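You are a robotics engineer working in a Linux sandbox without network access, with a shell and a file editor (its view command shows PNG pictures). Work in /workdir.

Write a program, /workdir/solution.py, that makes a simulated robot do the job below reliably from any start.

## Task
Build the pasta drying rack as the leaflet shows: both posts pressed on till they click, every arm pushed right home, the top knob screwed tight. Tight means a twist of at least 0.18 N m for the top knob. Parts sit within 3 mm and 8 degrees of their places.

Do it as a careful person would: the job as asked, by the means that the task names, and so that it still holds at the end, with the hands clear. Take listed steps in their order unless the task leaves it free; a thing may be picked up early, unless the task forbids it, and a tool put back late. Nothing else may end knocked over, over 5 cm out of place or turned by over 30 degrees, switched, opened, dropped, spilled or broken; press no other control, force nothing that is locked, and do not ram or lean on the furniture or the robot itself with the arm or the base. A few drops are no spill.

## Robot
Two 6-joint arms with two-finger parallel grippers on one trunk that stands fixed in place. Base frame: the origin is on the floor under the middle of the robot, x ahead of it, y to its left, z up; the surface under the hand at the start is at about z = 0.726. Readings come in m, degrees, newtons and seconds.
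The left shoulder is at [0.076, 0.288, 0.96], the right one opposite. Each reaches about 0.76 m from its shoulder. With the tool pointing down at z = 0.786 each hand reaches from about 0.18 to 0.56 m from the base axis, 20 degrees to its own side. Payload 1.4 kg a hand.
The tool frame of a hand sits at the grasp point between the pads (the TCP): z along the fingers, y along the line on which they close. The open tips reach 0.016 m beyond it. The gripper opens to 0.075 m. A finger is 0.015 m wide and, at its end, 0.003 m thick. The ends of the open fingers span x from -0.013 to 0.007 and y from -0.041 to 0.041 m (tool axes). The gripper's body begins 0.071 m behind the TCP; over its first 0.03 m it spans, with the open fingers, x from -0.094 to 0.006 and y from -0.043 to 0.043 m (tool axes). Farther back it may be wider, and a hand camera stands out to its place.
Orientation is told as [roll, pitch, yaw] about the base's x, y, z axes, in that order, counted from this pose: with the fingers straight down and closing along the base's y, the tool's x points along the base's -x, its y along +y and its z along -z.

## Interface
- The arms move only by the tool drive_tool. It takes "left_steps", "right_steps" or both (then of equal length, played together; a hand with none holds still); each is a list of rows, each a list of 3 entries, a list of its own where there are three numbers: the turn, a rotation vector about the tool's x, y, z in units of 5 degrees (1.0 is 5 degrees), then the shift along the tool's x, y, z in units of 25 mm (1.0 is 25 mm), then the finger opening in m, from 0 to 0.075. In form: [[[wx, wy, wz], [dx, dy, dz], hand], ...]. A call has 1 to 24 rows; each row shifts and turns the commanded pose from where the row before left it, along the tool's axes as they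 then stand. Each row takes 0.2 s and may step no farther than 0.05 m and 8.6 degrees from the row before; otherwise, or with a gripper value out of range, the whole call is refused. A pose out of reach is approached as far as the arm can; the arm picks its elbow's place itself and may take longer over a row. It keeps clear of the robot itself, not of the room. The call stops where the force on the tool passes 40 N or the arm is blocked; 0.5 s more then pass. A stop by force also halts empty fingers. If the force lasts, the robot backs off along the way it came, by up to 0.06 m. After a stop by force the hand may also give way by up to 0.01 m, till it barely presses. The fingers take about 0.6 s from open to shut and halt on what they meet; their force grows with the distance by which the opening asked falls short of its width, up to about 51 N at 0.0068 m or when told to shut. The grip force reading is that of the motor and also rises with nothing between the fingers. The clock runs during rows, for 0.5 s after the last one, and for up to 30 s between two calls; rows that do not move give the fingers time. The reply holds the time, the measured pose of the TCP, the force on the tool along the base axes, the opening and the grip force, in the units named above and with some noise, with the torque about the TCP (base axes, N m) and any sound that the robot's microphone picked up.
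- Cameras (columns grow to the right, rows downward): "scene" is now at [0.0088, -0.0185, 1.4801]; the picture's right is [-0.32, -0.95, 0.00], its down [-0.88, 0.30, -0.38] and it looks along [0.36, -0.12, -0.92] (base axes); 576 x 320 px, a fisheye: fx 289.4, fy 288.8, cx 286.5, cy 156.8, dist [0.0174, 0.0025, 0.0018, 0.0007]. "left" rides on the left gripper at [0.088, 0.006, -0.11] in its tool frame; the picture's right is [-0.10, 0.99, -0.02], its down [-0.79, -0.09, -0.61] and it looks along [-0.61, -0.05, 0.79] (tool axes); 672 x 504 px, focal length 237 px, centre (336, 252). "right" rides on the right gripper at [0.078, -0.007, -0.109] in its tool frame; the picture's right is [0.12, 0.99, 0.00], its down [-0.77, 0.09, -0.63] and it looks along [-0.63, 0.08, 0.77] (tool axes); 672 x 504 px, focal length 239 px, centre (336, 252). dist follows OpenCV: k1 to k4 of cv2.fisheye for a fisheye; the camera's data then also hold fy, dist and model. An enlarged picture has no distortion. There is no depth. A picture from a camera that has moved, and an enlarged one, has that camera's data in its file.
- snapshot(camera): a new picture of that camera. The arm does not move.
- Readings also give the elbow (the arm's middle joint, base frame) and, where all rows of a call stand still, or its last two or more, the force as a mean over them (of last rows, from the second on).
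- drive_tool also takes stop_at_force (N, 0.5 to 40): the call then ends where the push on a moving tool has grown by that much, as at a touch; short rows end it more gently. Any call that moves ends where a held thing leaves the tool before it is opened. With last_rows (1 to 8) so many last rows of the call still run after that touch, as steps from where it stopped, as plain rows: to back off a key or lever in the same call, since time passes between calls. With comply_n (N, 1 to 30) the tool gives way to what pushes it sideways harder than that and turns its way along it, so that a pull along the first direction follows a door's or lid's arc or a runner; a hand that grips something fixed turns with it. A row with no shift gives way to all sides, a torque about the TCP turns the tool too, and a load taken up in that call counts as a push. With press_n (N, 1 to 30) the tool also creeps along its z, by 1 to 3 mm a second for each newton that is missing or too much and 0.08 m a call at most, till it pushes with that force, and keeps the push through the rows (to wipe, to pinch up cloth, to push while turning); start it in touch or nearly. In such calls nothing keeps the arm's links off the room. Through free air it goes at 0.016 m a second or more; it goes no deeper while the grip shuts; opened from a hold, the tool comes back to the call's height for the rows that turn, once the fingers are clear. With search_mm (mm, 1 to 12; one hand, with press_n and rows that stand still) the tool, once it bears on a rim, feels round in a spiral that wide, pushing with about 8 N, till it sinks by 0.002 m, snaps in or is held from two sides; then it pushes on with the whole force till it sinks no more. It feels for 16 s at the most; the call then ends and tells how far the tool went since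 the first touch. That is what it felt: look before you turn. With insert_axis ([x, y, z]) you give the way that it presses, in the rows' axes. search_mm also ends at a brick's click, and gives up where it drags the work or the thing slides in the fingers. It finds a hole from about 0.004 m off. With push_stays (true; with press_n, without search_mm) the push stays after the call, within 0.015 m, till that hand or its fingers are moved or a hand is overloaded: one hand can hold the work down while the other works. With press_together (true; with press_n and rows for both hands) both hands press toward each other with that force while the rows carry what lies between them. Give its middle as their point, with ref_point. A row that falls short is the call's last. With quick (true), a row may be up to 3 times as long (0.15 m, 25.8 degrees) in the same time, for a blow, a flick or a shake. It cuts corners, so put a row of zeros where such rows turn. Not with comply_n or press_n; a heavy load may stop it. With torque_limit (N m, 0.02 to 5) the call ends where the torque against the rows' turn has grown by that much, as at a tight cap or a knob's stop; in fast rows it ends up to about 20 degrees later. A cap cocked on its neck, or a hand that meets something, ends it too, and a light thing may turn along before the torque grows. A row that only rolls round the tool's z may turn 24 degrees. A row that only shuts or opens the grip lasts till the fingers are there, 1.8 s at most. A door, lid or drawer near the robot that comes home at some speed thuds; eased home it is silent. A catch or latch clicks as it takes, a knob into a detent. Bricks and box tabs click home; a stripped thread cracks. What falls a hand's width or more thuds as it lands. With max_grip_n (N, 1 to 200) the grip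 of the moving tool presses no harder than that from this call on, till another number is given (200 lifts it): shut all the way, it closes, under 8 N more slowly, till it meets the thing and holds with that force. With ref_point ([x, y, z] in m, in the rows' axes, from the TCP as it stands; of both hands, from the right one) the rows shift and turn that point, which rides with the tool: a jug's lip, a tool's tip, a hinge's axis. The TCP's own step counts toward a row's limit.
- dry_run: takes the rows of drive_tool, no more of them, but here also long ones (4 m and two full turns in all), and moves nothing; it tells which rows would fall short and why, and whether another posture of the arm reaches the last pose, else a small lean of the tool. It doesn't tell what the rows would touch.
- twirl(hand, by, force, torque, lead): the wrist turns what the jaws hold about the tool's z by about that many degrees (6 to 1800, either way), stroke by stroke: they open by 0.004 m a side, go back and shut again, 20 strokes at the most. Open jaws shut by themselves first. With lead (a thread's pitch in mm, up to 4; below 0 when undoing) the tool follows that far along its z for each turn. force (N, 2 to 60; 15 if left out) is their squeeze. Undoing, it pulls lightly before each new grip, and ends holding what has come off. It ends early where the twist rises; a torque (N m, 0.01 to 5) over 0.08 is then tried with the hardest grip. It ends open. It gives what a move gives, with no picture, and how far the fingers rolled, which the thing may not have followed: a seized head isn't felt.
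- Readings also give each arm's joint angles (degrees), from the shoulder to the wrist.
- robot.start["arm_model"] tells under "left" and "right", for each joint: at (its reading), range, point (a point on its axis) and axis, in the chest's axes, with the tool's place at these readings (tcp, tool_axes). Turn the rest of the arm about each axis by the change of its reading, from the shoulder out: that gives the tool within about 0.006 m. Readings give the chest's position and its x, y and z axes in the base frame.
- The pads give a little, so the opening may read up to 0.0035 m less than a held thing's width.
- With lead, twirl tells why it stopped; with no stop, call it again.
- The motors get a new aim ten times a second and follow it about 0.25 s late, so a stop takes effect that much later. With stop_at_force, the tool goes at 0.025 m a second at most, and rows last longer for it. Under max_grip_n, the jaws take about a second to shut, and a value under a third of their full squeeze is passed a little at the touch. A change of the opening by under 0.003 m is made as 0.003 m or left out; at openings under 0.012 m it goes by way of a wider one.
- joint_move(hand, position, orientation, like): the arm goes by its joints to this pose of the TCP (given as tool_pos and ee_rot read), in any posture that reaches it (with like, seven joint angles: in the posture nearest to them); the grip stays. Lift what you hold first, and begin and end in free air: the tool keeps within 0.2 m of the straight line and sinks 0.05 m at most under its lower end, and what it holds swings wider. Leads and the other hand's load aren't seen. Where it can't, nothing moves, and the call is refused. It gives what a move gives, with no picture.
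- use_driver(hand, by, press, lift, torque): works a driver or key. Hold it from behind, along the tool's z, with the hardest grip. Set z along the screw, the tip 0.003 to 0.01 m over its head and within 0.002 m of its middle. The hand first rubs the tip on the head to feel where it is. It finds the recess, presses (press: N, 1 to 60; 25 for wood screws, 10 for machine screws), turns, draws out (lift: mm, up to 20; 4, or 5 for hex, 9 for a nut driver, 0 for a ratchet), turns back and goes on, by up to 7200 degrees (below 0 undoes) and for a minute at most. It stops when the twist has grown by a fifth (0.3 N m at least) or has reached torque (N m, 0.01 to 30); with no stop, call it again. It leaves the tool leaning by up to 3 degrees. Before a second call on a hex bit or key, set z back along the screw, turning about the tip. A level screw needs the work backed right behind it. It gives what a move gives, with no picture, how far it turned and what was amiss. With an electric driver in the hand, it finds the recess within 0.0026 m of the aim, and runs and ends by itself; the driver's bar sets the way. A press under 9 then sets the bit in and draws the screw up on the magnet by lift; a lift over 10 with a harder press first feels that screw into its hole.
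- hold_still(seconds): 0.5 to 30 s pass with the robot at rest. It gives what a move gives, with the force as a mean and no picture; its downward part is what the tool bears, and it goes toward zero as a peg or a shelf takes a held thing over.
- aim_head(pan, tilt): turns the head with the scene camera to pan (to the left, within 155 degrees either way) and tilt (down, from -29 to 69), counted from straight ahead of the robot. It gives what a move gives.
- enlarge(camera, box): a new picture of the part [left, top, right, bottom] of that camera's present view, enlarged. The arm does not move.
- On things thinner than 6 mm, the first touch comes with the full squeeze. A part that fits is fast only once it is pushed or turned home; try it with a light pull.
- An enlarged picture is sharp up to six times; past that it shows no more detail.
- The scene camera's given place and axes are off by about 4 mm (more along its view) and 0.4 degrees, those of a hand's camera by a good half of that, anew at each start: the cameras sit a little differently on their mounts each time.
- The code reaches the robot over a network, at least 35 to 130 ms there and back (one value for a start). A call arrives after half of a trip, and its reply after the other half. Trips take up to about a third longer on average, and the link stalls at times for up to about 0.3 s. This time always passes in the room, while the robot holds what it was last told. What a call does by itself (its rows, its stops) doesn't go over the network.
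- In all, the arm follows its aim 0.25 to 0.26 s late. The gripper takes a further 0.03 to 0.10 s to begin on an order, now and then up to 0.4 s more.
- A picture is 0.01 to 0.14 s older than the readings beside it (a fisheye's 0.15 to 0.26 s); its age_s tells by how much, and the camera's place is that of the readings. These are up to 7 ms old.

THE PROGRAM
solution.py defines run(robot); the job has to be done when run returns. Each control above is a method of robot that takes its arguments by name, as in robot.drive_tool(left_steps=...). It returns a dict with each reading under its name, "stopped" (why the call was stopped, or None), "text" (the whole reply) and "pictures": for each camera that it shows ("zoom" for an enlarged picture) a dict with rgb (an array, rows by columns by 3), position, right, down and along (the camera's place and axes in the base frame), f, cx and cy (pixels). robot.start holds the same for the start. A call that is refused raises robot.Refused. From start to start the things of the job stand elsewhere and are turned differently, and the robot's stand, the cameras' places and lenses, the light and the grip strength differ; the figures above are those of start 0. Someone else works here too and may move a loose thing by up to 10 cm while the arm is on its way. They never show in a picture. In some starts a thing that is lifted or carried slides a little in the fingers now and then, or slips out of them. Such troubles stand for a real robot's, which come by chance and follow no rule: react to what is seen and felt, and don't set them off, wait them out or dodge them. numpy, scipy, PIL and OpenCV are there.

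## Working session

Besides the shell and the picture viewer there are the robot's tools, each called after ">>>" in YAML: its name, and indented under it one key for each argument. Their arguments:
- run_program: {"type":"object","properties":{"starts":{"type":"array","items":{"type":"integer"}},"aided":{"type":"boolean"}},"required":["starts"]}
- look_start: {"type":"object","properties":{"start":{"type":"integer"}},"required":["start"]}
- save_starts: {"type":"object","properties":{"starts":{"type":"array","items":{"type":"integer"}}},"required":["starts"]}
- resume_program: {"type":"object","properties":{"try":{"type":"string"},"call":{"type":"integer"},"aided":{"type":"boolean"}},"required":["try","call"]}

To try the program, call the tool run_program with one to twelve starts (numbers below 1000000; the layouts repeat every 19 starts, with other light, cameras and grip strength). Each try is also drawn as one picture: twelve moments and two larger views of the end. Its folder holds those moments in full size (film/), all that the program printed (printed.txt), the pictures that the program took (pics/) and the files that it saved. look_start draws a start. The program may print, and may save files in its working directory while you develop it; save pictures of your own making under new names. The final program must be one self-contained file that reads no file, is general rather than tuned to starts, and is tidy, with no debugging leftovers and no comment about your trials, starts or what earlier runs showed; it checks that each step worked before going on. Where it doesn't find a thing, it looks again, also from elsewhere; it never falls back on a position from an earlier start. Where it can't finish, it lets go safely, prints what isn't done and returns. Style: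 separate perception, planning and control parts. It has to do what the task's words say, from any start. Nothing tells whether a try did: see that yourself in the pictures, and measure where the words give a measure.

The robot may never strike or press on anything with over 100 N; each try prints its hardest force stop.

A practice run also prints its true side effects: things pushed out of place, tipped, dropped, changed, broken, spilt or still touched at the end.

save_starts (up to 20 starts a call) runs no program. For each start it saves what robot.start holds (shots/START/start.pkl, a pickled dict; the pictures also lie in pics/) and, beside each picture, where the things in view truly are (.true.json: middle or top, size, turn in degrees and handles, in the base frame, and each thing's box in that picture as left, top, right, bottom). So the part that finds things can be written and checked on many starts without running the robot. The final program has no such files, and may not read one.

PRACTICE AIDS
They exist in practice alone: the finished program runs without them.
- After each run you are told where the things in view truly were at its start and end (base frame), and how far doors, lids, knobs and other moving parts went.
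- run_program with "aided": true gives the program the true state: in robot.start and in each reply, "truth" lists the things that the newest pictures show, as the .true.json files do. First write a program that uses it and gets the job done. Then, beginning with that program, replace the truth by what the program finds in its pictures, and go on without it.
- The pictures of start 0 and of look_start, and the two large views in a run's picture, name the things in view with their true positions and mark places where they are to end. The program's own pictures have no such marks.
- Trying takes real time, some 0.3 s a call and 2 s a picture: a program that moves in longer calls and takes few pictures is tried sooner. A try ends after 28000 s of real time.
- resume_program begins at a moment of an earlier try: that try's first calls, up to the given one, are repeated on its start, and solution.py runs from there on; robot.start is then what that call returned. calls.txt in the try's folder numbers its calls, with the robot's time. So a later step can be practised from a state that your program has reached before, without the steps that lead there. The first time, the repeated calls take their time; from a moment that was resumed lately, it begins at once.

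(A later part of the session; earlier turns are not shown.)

>>> run_program:
  starts: [247,252,255,260,262,263,264,268,270,275,277,284]

```text
start 247: the program ran to its end; ended at 1936 s after 1190 calls; force stops 0; side effects: none; picture: runs/055_start247/film.png
truly, at the start (base frame, m): rack foot middle [0.36, -0.001, 0.751], turned -114.0 degrees; six-sided hub middle [0.606, -0.023, 0.743], turned -156.0 degrees; drying arm middle [0.446, 0.141, 0.749], turned 167.0 degrees; drying arm middle [0.455, 0.178, 0.749], turned 167.0 degrees; drying arm middle [0.464, 0.216, 0.749], turned 167.0 degrees; drying arm middle [0.473, 0.254, 0.749], turned 167.0 degrees; drying arm middle [0.482, 0.292, 0.749], turned 167.0 degrees; drying arm middle [0.491, 0.329, 0.749], turned 167.0 degrees; six-sided hub middle [0.503, -0.329, 0.747], turned -67.0 degrees; drying arm middle [0.377, -0.147, 0.749], turned 167.0 degrees; drying arm middle [0.368, -0.185, 0.749], turned 167.0 degrees; drying arm middle [0.359, -0.222, 0.749], turned 167.0 degrees; drying arm middle [0.35, -0.26, 0.749], turned 167.0 degrees; drying arm middle [0.341, -0.298, 0.749], turned 167.0 degrees; drying arm middle [0.332, -0.336, 0.749], turned 167.0 degrees; long post middle [0.524, -0.03, 0.748], turned 167.0 degrees
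truly, at the end (base frame, m): rack foot middle [0.341, -0.009, 0.751], turned -91.0 degrees; six-sided hub middle [0.341, -0.009, 0.904], turned -30.0 degrees; drying arm middle [0.342, 0.071, 0.909], turned 89.0 degrees; drying arm middle [0.272, 0.031, 0.909], turned 149.0 degrees; drying arm middle [0.271, -0.048, 0.909], turned -151.0 degrees; drying arm middle [0.261, -0.001, 0.971], turned 174.0 degrees; drying arm middle [0.294, -0.075, 0.971], turned -126.0 degrees; drying arm middle [0.374, -0.083, 0.971], turned -66.0 degrees; six-sided hub middle [0.341, -0.009, 0.965], turned 114.0 degrees; drying arm middle [0.341, -0.09, 0.909], turned -90.0 degrees; drying arm middle [0.41, -0.05, 0.91], turned -31.0 degrees; drying arm middle [0.412, 0.03, 0.91], turned 29.0 degrees; drying arm middle [0.421, -0.018, 0.971], turned -7.0 degrees; drying arm middle [0.389, 0.055, 0.971], turned -127.0 degrees; drying arm middle [0.31, 0.065, 0.971], turned -67.0 degrees; long post middle [0.341, -0.009, 0.84], turned -93.0 degrees
The rack is built: 2 posts clicked, the knob took 0.33 N m, and no part stands over 1.1 mm proud of its seat.

start 252: the program ran to its end; ended at 2015 s after 1251 calls; force stops 0; side effects: none; picture: runs/055_start252/film.png
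truly, at the start (base frame, m): rack foot middle [0.35, 0.126, 0.741], turned -168.0 degrees; six-sided hub middle [0.471, 0.466, 0.737], turned 71.0 degrees; drying arm middle [0.361, 0.275, 0.739], turned -166.0 degrees; drying arm middle [0.351, 0.314, 0.739], turned -166.0 degrees; drying arm middle [0.342, 0.352, 0.739], turned -166.0 degrees; drying arm middle [0.332, 0.39, 0.739], turned -166.0 degrees; drying arm middle [0.323, 0.428, 0.739], turned -166.0 degrees; drying arm middle [0.313, 0.467, 0.739], turned -166.0 degrees; six-sided hub middle [0.687, 0.073, 0.728], turned -170.0 degrees; drying arm middle [0.434, -0.016, 0.739], turned -166.0 degrees; drying arm middle [0.443, -0.054, 0.739], turned -166.0 degrees; drying arm middle [0.453, -0.093, 0.739], turned -166.0 degrees; drying arm middle [0.462, -0.131, 0.739], turned -166.0 degrees; drying arm middle [0.472, -0.169, 0.739], turned -166.0 degrees; drying arm middle [0.481, -0.208, 0.739], turned -166.0 degrees; long post middle [0.511, 0.158, 0.738], turned -166.0 degrees
truly, at the end (base frame, m): rack foot middle [0.37, 0.113, 0.741], turned 162.0 degrees; six-sided hub middle [0.37, 0.113, 0.959], turned 133.0 degrees; drying arm middle [0.388, 0.033, 0.902], turned -78.0 degrees; drying arm middle [0.309, 0.058, 0.902], turned -138.0 degrees; drying arm middle [0.292, 0.136, 0.902], turned 163.0 degrees; drying arm middle [0.29, 0.095, 0.965], turned -168.0 degrees; drying arm middle [0.315, 0.173, 0.965], turned 132.0 degrees; drying arm middle [0.394, 0.191, 0.965], turned 72.0 degrees; six-sided hub middle [0.37, 0.113, 0.897], turned 43.0 degrees; drying arm middle [0.352, 0.193, 0.902], turned 102.0 degrees; drying arm middle [0.431, 0.168, 0.902], turned 42.0 degrees; drying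 arm middle [0.448, 0.088, 0.902], turned -18.0 degrees; drying arm middle [0.45, 0.13, 0.965], turned 11.0 degrees; drying arm middle [0.425, 0.052, 0.965], turned -48.0 degrees; drying arm middle [0.346, 0.035, 0.965], turned -108.0 degrees; long post middle [0.37, 0.113, 0.832], turned -138.0 degrees
Setback: the left hand can't get there.
The rack is built: 2 posts clicked, the knob took 0.41 N m, and no part stands over 1.2 mm proud of its seat.

start 255: the program ran to its end; ended at 1829 s after 1173 calls; force stops 0; side effects: none; picture: runs/055_start255/film.png
truly, at the start (base frame, m): rack foot middle [0.337, 0.07, 0.743], turned -85.0 degrees; six-sided hub middle [0.496, 0.373, 0.73], turned -113.0 degrees; drying arm middle [0.312, 0.225, 0.741], turned -172.0 degrees; drying arm middle [0.306, 0.264, 0.741], turned -172.0 degrees; drying arm middle [0.301, 0.303, 0.741], turned -172.0 degrees; drying arm middle [0.296, 0.342, 0.741], turned 8.0 degrees; drying arm middle [0.29, 0.38, 0.741], turned -172.0 degrees; drying arm middle [0.285, 0.419, 0.741], turned -172.0 degrees; six-sided hub middle [0.558, -0.131, 0.735], turned -15.0 degrees; drying arm middle [0.353, -0.07, 0.741], turned -172.0 degrees; drying arm middle [0.358, -0.109, 0.741], turned -172.0 degrees; drying arm middle [0.364, -0.147, 0.741], turned -172.0 degrees; drying arm middle [0.369, -0.186, 0.741], turned -172.0 degrees; drying arm middle [0.379, -0.224, 0.741], turned -172.0 degrees; drying arm middle [0.38, -0.264, 0.741], turned -172.0 degrees; long post middle [0.447, 0.094, 0.74], turned -171.0 degrees
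truly, at the end (base frame, m): rack foot middle [0.326, 0.068, 0.743], turned 13.0 degrees; six-sided hub middle [0.326, 0.068, 0.959], turned 101.0 degrees; drying arm middle [0.247, 0.048, 0.903], turned 14.0 degrees; drying arm middle [0.303, -0.01, 0.903], turned 74.0 degrees; drying arm middle [0.382, 0.01, 0.903], turned 134.0 degrees; drying arm middle [0.341, -0.012, 0.965], turned -79.0 degrees; drying arm middle [0.402, 0.042, 0.965], turned 161.0 degrees; drying arm middle [0.387, 0.121, 0.965], turned -140.0 degrees; six-sided hub middle [0.326, 0.068, 0.897], turned 134.0 degrees; drying arm middle [0.404, 0.087, 0.902], turned 14.0 degrees; drying arm middle [0.35, 0.146, 0.903], turned 72.0 degrees; drying arm middle [0.27, 0.127, 0.903], turned 133.0 degrees; drying arm middle [0.312, 0.148, 0.964], turned 100.0 degrees; drying arm middle [0.249, 0.095, 0.965], turned 160.0 degrees; drying arm middle [0.263, 0.016, 0.965], turned -140.0 degrees; long post middle [0.326, 0.068, 0.833], turned 12.0 degrees
The rack is built: 2 posts clicked, the knob took 0.44 N m, and no part stands over 1.2 mm proud of its seat.

start 260: the program ran to its end; ended at 1877 s after 1185 calls; force stops 0; side effects: none; picture: runs/055_start260/film.png
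truly, at the start (base frame, m): rack foot middle [0.434, 0.064, 0.744], turned 35.0 degrees; six-sided hub middle [0.642, 0.145, 0.737], turned -83.0 degrees; drying arm middle [0.451, 0.224, 0.742], turned 0.0 degrees; drying arm middle [0.451, 0.264, 0.742], turned -180.0 degrees; drying arm middle [0.457, 0.287, 0.742], turned -180.0 degrees; drying arm middle [0.45, 0.344, 0.742], turned -180.0 degrees; drying arm middle [0.45, 0.385, 0.742], turned -180.0 degrees; drying arm middle [0.45, 0.425, 0.742], turned -180.0 degrees; six-sided hub middle [0.647, -0.07, 0.736], turned -100.0 degrees; drying arm middle [0.451, -0.083, 0.742], turned -180.0 degrees; drying arm middle [0.451, -0.123, 0.742], turned -180.0 degrees; drying arm middle [0.451, -0.163, 0.742], turned -180.0 degrees; drying arm middle [0.451, -0.204, 0.742], turned -180.0 degrees; drying arm middle [0.451, -0.244, 0.742], turned -180.0 degrees; drying arm middle [0.451, -0.284, 0.742], turned -180.0 degrees; long post middle [0.571, 0.071, 0.741], turned -180.0 degrees
truly, at the end (base frame, m): rack foot middle [0.383, 0.071, 0.744], turned -156.0 degrees; six-sided hub middle [0.384, 0.07, 0.903], turned 86.0 degrees; drying arm middle [0.378, -0.013, 0.908], turned 86.0 degrees; drying arm middle [0.309, 0.033, 0.908], turned -154.0 degrees; drying arm middle [0.314, 0.117, 0.908], turned 146.0 degrees; drying arm middle [0.3, 0.077, 0.971], turned 175.0 degrees; drying arm middle [0.346, 0.145, 0.972], turned 116.0 degrees; drying arm middle [0.43, 0.14, 0.972], turned 56.0 degrees; six-sided hub middle [0.383, 0.07, 0.966], turned -4.0 degrees; drying arm middle [0.39, 0.154, 0.909], turned 85.0 degrees; drying arm middle [0.459, 0.107, 0.908], turned 26.0 degrees; drying arm middle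 [0.453, 0.024, 0.909], turned -34.0 degrees; drying arm middle [0.467, 0.063, 0.971], turned -6.0 degrees; drying arm middle [0.42, -0.005, 0.972], turned -65.0 degrees; drying arm middle [0.336, 0.002, 0.972], turned -125.0 degrees; long post middle [0.383, 0.071, 0.837], turned -155.0 degrees
The rack is built: 2 posts clicked, the knob took 0.50 N m, and no part stands over 0.9 mm proud of its seat.

start 262: the program ran to its end; ended at 1925 s after 1221 calls; force stops 0; side effects: none; picture: runs/055_start262/film.png
truly, at the start (base frame, m): rack foot middle [0.244, 0.078, 0.748], turned 105.0 degrees; six-sided hub middle [0.449, 0.412, 0.744], turned 90.0 degrees; drying arm middle [0.313, 0.211, 0.745], turned -168.0 degrees; drying arm middle [0.305, 0.251, 0.745], turned -168.0 degrees; drying arm middle [0.296, 0.292, 0.745], turned -168.0 degrees; drying arm middle [0.288, 0.333, 0.745], turned -168.0 degrees; drying arm middle [0.28, 0.373, 0.745], turned -168.0 degrees; drying arm middle [0.271, 0.414, 0.745], turned -168.0 degrees; six-sided hub middle [0.544, -0.215, 0.744], turned -53.0 degrees; drying arm middle [0.377, -0.098, 0.745], turned -168.0 degrees; drying arm middle [0.385, -0.139, 0.745], turned -168.0 degrees; drying arm middle [0.393, -0.179, 0.745], turned -168.0 degrees; drying arm middle [0.402, -0.22, 0.745], turned -168.0 degrees; drying arm middle [0.41, -0.26, 0.745], turned -168.0 degrees; drying arm middle [0.419, -0.301, 0.745], turned -168.0 degrees; long post middle [0.465, 0.095, 0.744], turned 79.0 degrees
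truly, at the end (base frame, m): rack foot middle [0.298, 0.032, 0.748], turned -85.0 degrees; six-sided hub middle [0.298, 0.032, 0.977], turned -53.0 degrees; drying arm middle [0.218, 0.064, 0.917], turned -22.0 degrees; drying arm middle [0.285, 0.117, 0.917], turned -82.0 degrees; drying arm middle [0.365, 0.086, 0.917], turned -142.0 degrees; drying arm middle [0.334, 0.111, 0.983], turned -115.0 degrees; drying arm middle [0.384, 0.042, 0.983], turned -174.0 degrees; drying arm middle [0.349, -0.037, 0.983], turned 126.0 degrees; six-sided hub middle [0.298, 0.032, 0.911], turned 100.0 degrees; drying arm middle [0.378, 0.001, 0.917], turned -21.0 degrees; drying arm middle [0.312, -0.053, 0.917], turned -81.0 degrees; drying arm middle [0.231, -0.022, 0.917], turned -141.0 degrees; drying arm middle [0.263, -0.046, 0.982], turned -114.0 degrees; drying arm middle [0.213, 0.022, 0.983], turned -174.0 degrees; drying arm middle [0.247, 0.101, 0.982], turned 126.0 degrees; long post middle [0.298, 0.032, 0.843], turned -24.0 degrees
The rack is built: 2 posts clicked, the knob took 0.50 N m, and no part stands over 1.7 mm proud of its seat.

start 263: the program ran to its end; ended at 1369 s after 928 calls; force stops 0; side effects: none; picture: runs/055_start263/film.png
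truly, at the start (base frame, m): rack foot middle [0.251, 0.049, 0.753], turned 20.0 degrees; six-sided hub middle [0.5, 0.339, 0.744], turned 176.0 degrees; drying arm middle [0.293, 0.197, 0.75], turned -170.0 degrees; drying arm middle [0.298, 0.248, 0.75], turned -179.0 degrees; drying arm middle [0.297, 0.289, 0.75], turned -179.0 degrees; drying arm middle [0.296, 0.33, 0.75], turned -179.0 degrees; drying arm middle [0.296, 0.371, 0.75], turned -179.0 degrees; drying arm middle [0.295, 0.413, 0.75], turned 1.0 degrees; six-sided hub middle [0.466, -0.195, 0.749], turned 63.0 degrees; drying arm middle [0.304, -0.108, 0.75], turned -179.0 degrees; drying arm middle [0.305, -0.149, 0.75], turned -179.0 degrees; drying arm middle [0.305, -0.19, 0.75], turned -179.0 degrees; drying arm middle [0.306, -0.232, 0.75], turned -179.0 degrees; drying arm middle [0.307, -0.273, 0.75], turned -179.0 degrees; drying arm middle [0.308, -0.314, 0.75], turned -179.0 degrees; long post middle [0.424, 0.051, 0.749], turned -179.0 degrees
truly, at the end (base frame, m): rack foot middle [0.308, 0.039, 0.753], turned -168.0 degrees; six-sided hub middle [0.308, 0.039, 0.981], turned 100.0 degrees; drying arm middle [0.365, -0.026, 0.921], turned 130.0 degrees; drying arm middle [0.393, 0.054, 0.921], turned -170.0 degrees; drying arm middle [0.336, 0.12, 0.921], turned -109.0 degrees; drying arm middle [0.374, 0.093, 0.986], turned -141.0 degrees; drying arm middle [0.293, 0.123, 0.987], turned -79.0 degrees; drying arm middle [0.296, 0.413, 0.75], turned 1.0 degrees; six-sided hub middle [0.309, 0.039, 0.916], turned 12.0 degrees; drying arm middle [0.252, 0.103, 0.922], turned -48.0 degrees; drying arm middle [0.224, 0.024, 0.921], turned 9.0 degrees; drying arm middle [0.279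, -0.042, 0.921], turned 69.0 degrees; drying arm middle [0.243, -0.016, 0.987], turned 40.0 degrees; drying arm middle [0.325, -0.045, 0.986], turned 101.0 degrees; drying arm middle [0.308, -0.314, 0.75], turned -179.0 degrees; long post middle [0.308, 0.039, 0.848], turned 132.0 degrees
Setback: the right hand can't reach along its line.
Setback: a hand can't be got clear.
Setback: a hand can't be got clear.
Setback: a hand can't be got clear.
Setback: a hand can't be got clear.
Setback: a hand can't be got clear.
Setback: a hand can't be got clear.
Not done, still to be fitted: 4 x arm, 1 x knob.

start 264: the program ran to its end; ended at 1778 s after 1146 calls; force stops 0; side effects: none; picture: runs/055_start264/film.png
truly, at the start (base frame, m): rack foot middle [0.455, 0.075, 0.756], turned 80.0 degrees; six-sided hub middle [0.641, 0.253, 0.752], turned 39.0 degrees; drying arm middle [0.503, 0.166, 0.754], turned 174.0 degrees; drying arm middle [0.507, 0.205, 0.754], turned 174.0 degrees; drying arm middle [0.511, 0.244, 0.754], turned 174.0 degrees; drying arm middle [0.515, 0.283, 0.754], turned 174.0 degrees; drying arm middle [0.52, 0.322, 0.754], turned 174.0 degrees; drying arm middle [0.524, 0.361, 0.754], turned 174.0 degrees; six-sided hub middle [0.608, -0.201, 0.752], turned 22.0 degrees; drying arm middle [0.471, -0.13, 0.754], turned -6.0 degrees; drying arm middle [0.467, -0.169, 0.754], turned 174.0 degrees; drying arm middle [0.463, -0.208, 0.754], turned 174.0 degrees; drying arm middle [0.458, -0.247, 0.754], turned 174.0 degrees; drying arm middle [0.454, -0.286, 0.754], turned 174.0 degrees; drying arm middle [0.45, -0.325, 0.754], turned 174.0 degrees; long post middle [0.603, 0.006, 0.753], turned 174.0 degrees
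truly, at the end (base frame, m): rack foot middle [0.417, 0.012, 0.756], turned -93.0 degrees; six-sided hub middle [0.417, 0.012, 0.973], turned 112.0 degrees; drying arm middle [0.422, 0.093, 0.916], turned 86.0 degrees; drying arm middle [0.349, 0.057, 0.916], turned 146.0 degrees; drying arm middle [0.345, -0.025, 0.917], turned -153.0 degrees; drying arm middle [0.337, 0.023, 0.978], turned 172.0 degrees; drying arm middle [0.367, -0.052, 0.978], turned -129.0 degrees; drying arm middle [0.448, -0.063, 0.978], turned -68.0 degrees; six-sided hub middle [0.417, 0.012, 0.911], turned 27.0 degrees; drying arm middle [0.411, -0.069, 0.917], turned 86.0 degrees; drying arm middle [0.484, -0.034, 0.917], turned -34.0 degrees; drying arm middle [0.49, 0.047, 0.916], turned 25.0 degrees; drying arm middle [0.497, -0.001, 0.978], turned -10.0 degrees; drying arm middle [0.468, 0.075, 0.978], turned 51.0 degrees; drying arm middle [0.388, 0.088, 0.978], turned 111.0 degrees; long post middle [0.417, 0.012, 0.847], turned -96.0 degrees
The rack is built: 2 posts clicked, the knob took 0.44 N m, and no part stands over 0.9 mm proud of its seat.

start 268: the program ran to its end; ended at 2072 s after 1320 calls; force stops 0; side effects: none; picture: runs/055_start268/film.png
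truly, at the start (base frame, m): rack foot middle [0.304, 0.129, 0.752], turned -24.0 degrees; six-sided hub middle [0.389, 0.441, 0.748], turned -113.0 degrees; drying arm middle [0.287, 0.302, 0.75], turned -161.0 degrees; drying arm middle [0.274, 0.339, 0.75], turned -161.0 degrees; drying arm middle [0.262, 0.377, 0.75], turned -161.0 degrees; drying arm middle [0.249, 0.414, 0.75], turned -161.0 degrees; drying arm middle [0.236, 0.451, 0.75], turned -161.0 degrees; drying arm middle [0.223, 0.488, 0.75], turned -161.0 degrees; six-sided hub middle [0.552, -0.066, 0.748], turned 59.0 degrees; drying arm middle [0.385, 0.02, 0.75], turned -161.0 degrees; drying arm middle [0.397, -0.017, 0.75], turned -161.0 degrees; drying arm middle [0.41, -0.055, 0.75], turned -161.0 degrees; drying arm middle [0.423, -0.092, 0.75], turned -161.0 degrees; drying arm middle [0.447, -0.125, 0.75], turned 19.0 degrees; drying arm middle [0.449, -0.166, 0.75], turned -161.0 degrees; long post middle [0.446, 0.199, 0.749], turned 19.0 degrees
truly, at the end (base frame, m): rack foot middle [0.321, 0.153, 0.752], turned 64.0 degrees; six-sided hub middle [0.322, 0.153, 0.907], turned -111.0 degrees; drying arm middle [0.241, 0.142, 0.912], turned 7.0 degrees; drying arm middle [0.271, 0.216, 0.912], turned -52.0 degrees; drying arm middle [0.352, 0.228, 0.912], turned -113.0 degrees; drying arm middle [0.312, 0.233, 0.974], turned -84.0 degrees; drying arm middle [0.387, 0.201, 0.974], turned -144.0 degrees; drying arm middle [0.396, 0.121, 0.974], turned 157.0 degrees; six-sided hub middle [0.321, 0.153, 0.969], turned 38.0 degrees; drying arm middle [0.402, 0.164, 0.912], turned 8.0 degrees; drying arm middle [0.372, 0.089, 0.913], turned -52.0 degrees; drying arm middle [0.292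, 0.077, 0.912], turned -112.0 degrees; drying arm middle [0.331, 0.072, 0.975], turned -84.0 degrees; drying arm middle [0.256, 0.104, 0.974], turned 37.0 degrees; drying arm middle [0.246, 0.184, 0.975], turned 157.0 degrees; long post middle [0.321, 0.153, 0.843], turned 7.0 degrees
Setback: the short post can't be brought to its seat as it is held.
Setback: a pose was out of reach.
The rack is built: 2 posts clicked, the knob took 0.33 N m, and no part stands over 1.4 mm proud of its seat.

start 270: the program ran to its end; ended at 1863 s after 1162 calls; force stops 0; side effects: none; picture: runs/055_start270/film.png
truly, at the start (base frame, m): rack foot middle [0.251, -0.113, 0.756], turned 86.0 degrees; six-sided hub middle [0.502, 0.149, 0.752], turned 141.0 degrees; drying arm middle [0.329, 0.032, 0.754], turned 170.0 degrees; drying arm middle [0.347, 0.069, 0.754], turned 170.0 degrees; drying arm middle [0.339, 0.095, 0.754], turned 170.0 degrees; drying arm middle [0.35, 0.149, 0.754], turned 170.0 degrees; drying arm middle [0.358, 0.187, 0.754], turned 170.0 degrees; drying arm middle [0.365, 0.226, 0.754], turned 170.0 degrees; six-sided hub middle [0.404, -0.467, 0.752], turned -119.0 degrees; drying arm middle [0.274, -0.264, 0.754], turned 170.0 degrees; drying arm middle [0.267, -0.303, 0.754], turned 170.0 degrees; drying arm middle [0.26, -0.342, 0.754], turned -11.0 degrees; drying arm middle [0.253, -0.381, 0.754], turned 170.0 degrees; drying arm middle [0.245, -0.42, 0.754], turned 170.0 degrees; drying arm middle [0.238, -0.458, 0.754], turned 170.0 degrees; long post middle [0.418, -0.137, 0.753], turned 169.0 degrees
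truly, at the end (base frame, m): rack foot middle [0.299, -0.11, 0.756], turned -178.0 degrees; six-sided hub middle [0.299, -0.11, 0.912], turned -180.0 degrees; drying arm middle [0.217, -0.11, 0.917], turned 180.0 degrees; drying arm middle [0.258, -0.039, 0.917], turned 120.0 degrees; drying arm middle [0.34, -0.039, 0.917], turned 60.0 degrees; drying arm middle [0.298, -0.028, 0.98], turned 90.0 degrees; drying arm middle [0.369, -0.067, 0.979], turned 31.0 degrees; drying arm middle [0.371, -0.149, 0.98], turned -28.0 degrees; six-sided hub middle [0.299, -0.11, 0.974], turned 31.0 degrees; drying arm middle [0.381, -0.111, 0.918], turned 179.0 degrees; drying arm middle [0.339, -0.182, 0.918], turned 119.0 degrees; drying arm middle [0.258, -0.181, 0.918], turned -121.0 degrees; drying arm middle [0.299, -0.192, 0.979], turned 90.0 degrees; drying arm middle [0.229, -0.152, 0.979], turned 31.0 degrees; drying arm middle [0.227, -0.07, 0.979], turned -29.0 degrees; long post middle [0.299, -0.11, 0.847], turned -179.0 degrees
The rack is built: 2 posts clicked, the knob took 0.45 N m, and no part stands over 1.4 mm proud of its seat.

start 275: the program ran to its end; ended at 2032 s after 1251 calls; force stops 0; side effects: none; picture: runs/055_start275/film.png
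truly, at the start (base frame, m): rack foot middle [0.38, 0.124, 0.753], turned -2.0 degrees; six-sided hub middle [0.477, 0.519, 0.749], turned -78.0 degrees; drying arm middle [0.411, 0.288, 0.75], turned -164.0 degrees; drying arm middle [0.4, 0.328, 0.75], turned -164.0 degrees; drying arm middle [0.388, 0.367, 0.75], turned -164.0 degrees; drying arm middle [0.377, 0.407, 0.75], turned -164.0 degrees; drying arm middle [0.365, 0.446, 0.75], turned -164.0 degrees; drying arm middle [0.354, 0.485, 0.75], turned -164.0 degrees; six-sided hub middle [0.686, -0.209, 0.749], turned -15.0 degrees; drying arm middle [0.498, -0.012, 0.75], turned -164.0 degrees; drying arm middle [0.509, -0.051, 0.75], turned -164.0 degrees; drying arm middle [0.521, -0.091, 0.75], turned -164.0 degrees; drying arm middle [0.532, -0.13, 0.75], turned -164.0 degrees; drying arm middle [0.544, -0.17, 0.75], turned -164.0 degrees; drying arm middle [0.555, -0.209, 0.75], turned -164.0 degrees; long post middle [0.572, 0.172, 0.749], turned 50.0 degrees
truly, at the end (base frame, m): rack foot middle [0.396, 0.097, 0.753], turned 175.0 degrees; six-sided hub middle [0.396, 0.097, 0.979], turned -92.0 degrees; drying arm middle [0.436, 0.022, 0.92], turned -63.0 degrees; drying arm middle [0.348, 0.027, 0.92], turned -125.0 degrees; drying arm middle [0.311, 0.102, 0.921], turned 176.0 degrees; drying arm middle [0.321, 0.058, 0.985], turned -153.0 degrees; drying arm middle [0.325, 0.143, 0.985], turned 147.0 degrees; drying arm middle [0.4, 0.182, 0.985], turned 87.0 degrees; six-sided hub middle [0.396, 0.097, 0.915], turned -122.0 degrees; drying arm middle [0.358, 0.173, 0.921], turned 117.0 degrees; drying arm middle [0.443, 0.168, 0.921], turned 56.0 degrees; drying arm middle [0.481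, 0.093, 0.92], turned -3.0 degrees; drying arm middle [0.472, 0.136, 0.984], turned 27.0 degrees; drying arm middle [0.468, 0.051, 0.985], turned -33.0 degrees; drying arm middle [0.393, 0.012, 0.985], turned -93.0 degrees; long post middle [0.396, 0.097, 0.847], turned -123.0 degrees
The rack is built: 2 posts clicked, the knob took 0.47 N m, and no part stands over 1.6 mm proud of its seat.

start 277: the program ran to its end; ended at 1983 s after 1227 calls; force stops 0; side effects: none; picture: runs/055_start277/film.png
truly, at the start (base frame, m): rack foot middle [0.336, -0.074, 0.757], turned 144.0 degrees; six-sided hub middle [0.578, -0.024, 0.75], turned 126.0 degrees; drying arm middle [0.396, 0.072, 0.755], turned 171.0 degrees; drying arm middle [0.402, 0.112, 0.755], turned 171.0 degrees; drying arm middle [0.409, 0.152, 0.755], turned 171.0 degrees; drying arm middle [0.415, 0.192, 0.755], turned 171.0 degrees; drying arm middle [0.421, 0.233, 0.755], turned 171.0 degrees; drying arm middle [0.427, 0.273, 0.755], turned 171.0 degrees; six-sided hub middle [0.495, -0.377, 0.753], turned 27.0 degrees; drying arm middle [0.35, -0.235, 0.755], turned -9.0 degrees; drying arm middle [0.344, -0.275, 0.755], turned 171.0 degrees; drying arm middle [0.338, -0.315, 0.755], turned 171.0 degrees; drying arm middle [0.332, -0.356, 0.755], turned 171.0 degrees; drying arm middle [0.326, -0.396, 0.755], turned 171.0 degrees; drying arm middle [0.32, -0.436, 0.755], turned 171.0 degrees; long post middle [0.493, -0.1, 0.754], turned -9.0 degrees
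truly, at the end (base frame, m): rack foot middle [0.338, -0.062, 0.757], turned -163.0 degrees; six-sided hub middle [0.338, -0.062, 0.918], turned 142.0 degrees; drying arm middle [0.272, -0.01, 0.924], turned 142.0 degrees; drying arm middle [0.351, 0.021, 0.924], turned 81.0 degrees; drying arm middle [0.416, -0.031, 0.923], turned 22.0 degrees; drying arm middle [0.392, 0.002, 0.988], turned 50.0 degrees; drying arm middle [0.421, -0.078, 0.988], turned -10.0 degrees; drying arm middle [0.366, -0.142, 0.987], turned -71.0 degrees; six-sided hub middle [0.338, -0.062, 0.982], turned 50.0 degrees; drying arm middle [0.403, -0.116, 0.923], turned 140.0 degrees; drying arm middle [0.329, -0.146, 0.923], turned -96.0 degrees; drying arm middle [0.259, -0.092, 0.924], turned -160.0 degrees; drying arm middle [0.282, -0.126, 0.988], turned 49.0 degrees; drying arm middle [0.254, -0.05, 0.987], turned 172.0 degrees; drying arm middle [0.309, 0.017, 0.988], turned -71.0 degrees; long post middle [0.338, -0.062, 0.851], turned -42.0 degrees
Setback: the hub isn't where it was.
The rack is built: 2 posts clicked, the knob took 0.48 N m, and no part stands over 1.0 mm proud of its seat.

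start 284: the program ran to its end; ended at 1964 s after 1231 calls; force stops 0; side effects: none; picture: runs/055_start284/film.png
truly, at the start (base frame, m): rack foot middle [0.337, -0.034, 0.754], turned 89.0 degrees; six-sided hub middle [0.511, 0.241, 0.75], turned 101.0 degrees; drying arm middle [0.372, 0.103, 0.752], turned -171.0 degrees; drying arm middle [0.366, 0.143, 0.752], turned -171.0 degrees; drying arm middle [0.36, 0.184, 0.752], turned -171.0 degrees; drying arm middle [0.353, 0.225, 0.752], turned -171.0 degrees; drying arm middle [0.347, 0.265, 0.752], turned -171.0 degrees; drying arm middle [0.34, 0.306, 0.752], turned -171.0 degrees; six-sided hub middle [0.609, -0.294, 0.75], turned -68.0 degrees; drying arm middle [0.421, -0.207, 0.752], turned -171.0 degrees; drying arm middle [0.428, -0.247, 0.752], turned 10.0 degrees; drying arm middle [0.434, -0.288, 0.752], turned -171.0 degrees; drying arm middle [0.441, -0.329, 0.752], turned -171.0 degrees; drying arm middle [0.447, -0.369, 0.752], turned -171.0 degrees; drying arm middle [0.454, -0.41, 0.752], turned -171.0 degrees; long post middle [0.518, -0.033, 0.751], turned 8.0 degrees
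truly, at the end (base frame, m): rack foot middle [0.33, -0.068, 0.754], turned 146.0 degrees; six-sided hub middle [0.329, -0.068, 0.917], turned 150.0 degrees; drying arm middle [0.257, -0.023, 0.922], turned 148.0 degrees; drying arm middle [0.254, -0.107, 0.922], turned -153.0 degrees; drying arm middle [0.328, -0.153, 0.923], turned -91.0 degrees; drying arm middle [0.283, -0.139, 0.988], turned -123.0 degrees; drying arm middle [0.368, -0.144, 0.988], turned -64.0 degrees; drying arm middle [0.415, -0.072, 0.986], turned -4.0 degrees; six-sided hub middle [0.33, -0.067, 0.982], turned 178.0 degrees; drying arm middle [0.403, -0.111, 0.922], turned -31.0 degrees; drying arm middle [0.404, -0.026, 0.922], turned -151.0 degrees; drying arm middle [0.331, 0.018, 0.922], turned 89.0 degrees; drying arm middle [0.375, 0.007, 0.986], turned 59.0 degrees; drying arm middle [0.287, 0.007, 0.986], turned 121.0 degrees; drying arm middle [0.244, -0.065, 0.986], turned 178.0 degrees; long post middle [0.33, -0.068, 0.849], turned -32.0 degrees
Setback: the left hand can't get there.
The rack is built: 2 posts clicked, the knob took 0.31 N m, and no part stands over 1.7 mm proud of its seat.
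```

View /workdir/runs/055_start263/film.png

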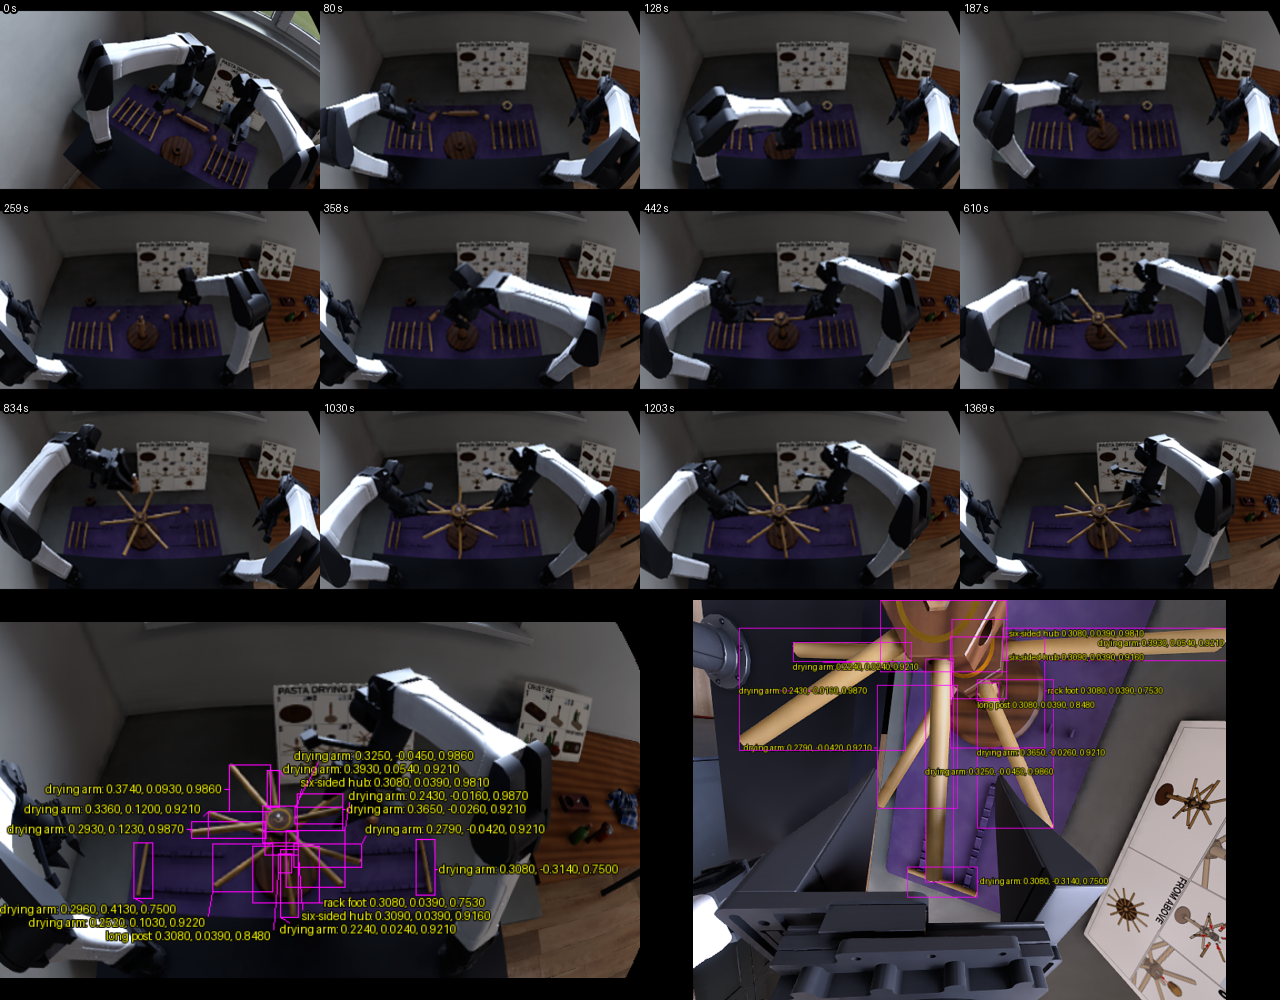

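```bash
cd /workdir; ls runs/055_start263 runs/055_start263/film; awk '$1>=770' runs/055_start263/calls.txt | awk '{printf "%s:%s ", $1, substr($4,1,5)}'; ls runs/055_start263/pics | tail -4
```

```text
runs/055_start263:
calls.txt
film
film.png
pics
printed.txt
solution.py

runs/055_start263/film:
00_0s.png
01_80s.png
02_128s.png
03_187s.png
04_259s.png
05_358s.png
06_442s.png
07_610s.png
08_834s.png
09_1030s.png
10_1203s.png
11_1369s.png
770:drive 771:drive 772:drive 773:drive 774:drive 775:enlar 776:enlar 777:drive 778:joint 779:enlar 780:drive 781:joint 782:enlar 783:enlar 784:enlar 785:drive 786:drive 787:drive 788:drive 789:drive 790:drive 791:drive 792:enlar 793:enlar 794:drive 795:drive 796:enlar 797:enlar 798:drive 799:drive 800:drive 801:drive 802:enlar 803:enlar 804:enlar 805:enlar 806:drive 807:drive 808:drive 809:drive 810:drive 811:drive 812:drive 813:drive 814:enlar 815:enlar 816:drive 817:enlar 818:enlar 819:drive 820:drive 821:drive 822:drive 823:enlar 824:enlar 825:drive 826:drive 827:drive 828:drive 829:drive 830:drive 831:drive 832:enlar 833:enlar 834:drive 835:drive 836:drive 837:enlar 838:drive 839:drive 840:drive 841:drive 842:drive 843:drive 844:drive 845:drive 846:enlar 847:enlar 848:enlar 849:enlar 850:enlar 851:enlar 852:drive 853:drive 854:drive 855:drive 856:joint 857:drive 858:drive 859:drive 860:drive 861:drive 862:drive 863:enlar 864:enlar 865:enlar 866:enlar 867:enlar 868:enlar 869:drive 870:drive 871:drive 872:drive 873:drive 874:drive 875:enlar 876:enlar 877:enlar 878:enlar 879:enlar 880:enlar 881:drive 882:drive 883:drive 884:drive 885:drive 886:drive 887:enlar 888:enlar 889:enlar 890:enlar 891:enlar 892:enlar 893:drive 894:drive 895:drive 896:drive 897:drive 898:drive 899:enlar 900:enlar 901:enlar 902:enlar 903:enlar 904:enlar 905:drive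 906:drive 907:drive 908:drive 909:drive 910:drive 911:enlar 912:enlar 913:enlar 914:enlar 915:enlar 916:enlar 917:drive 918:drive 919:drive 920:drive 921:drive 922:drive 923:drive 924:drive 925:drive 926:drive 927:drive 928:drive 970_zoom.json
970_zoom.png
971_zoom.json
971_zoom.png
```

```bash
cd /workdir && ls && wc -l src/* solution.py
```

```text
__pycache__
dev
pics
runs
shots
solution.py
src
start0
view
worlds
   221 src/a_geometry.py
   104 src/b_shapes.py
   171 src/c_parts.py
   199 src/c_world.py
   238 src/d_vision.py
   238 src/e_survey.py
   309 src/f_eyes.py
   441 src/g_planning.py
   203 src/h_control.py
   360 src/i_skills.py
   279 src/j_job.py
  2743 solution.py
  5506 total
```

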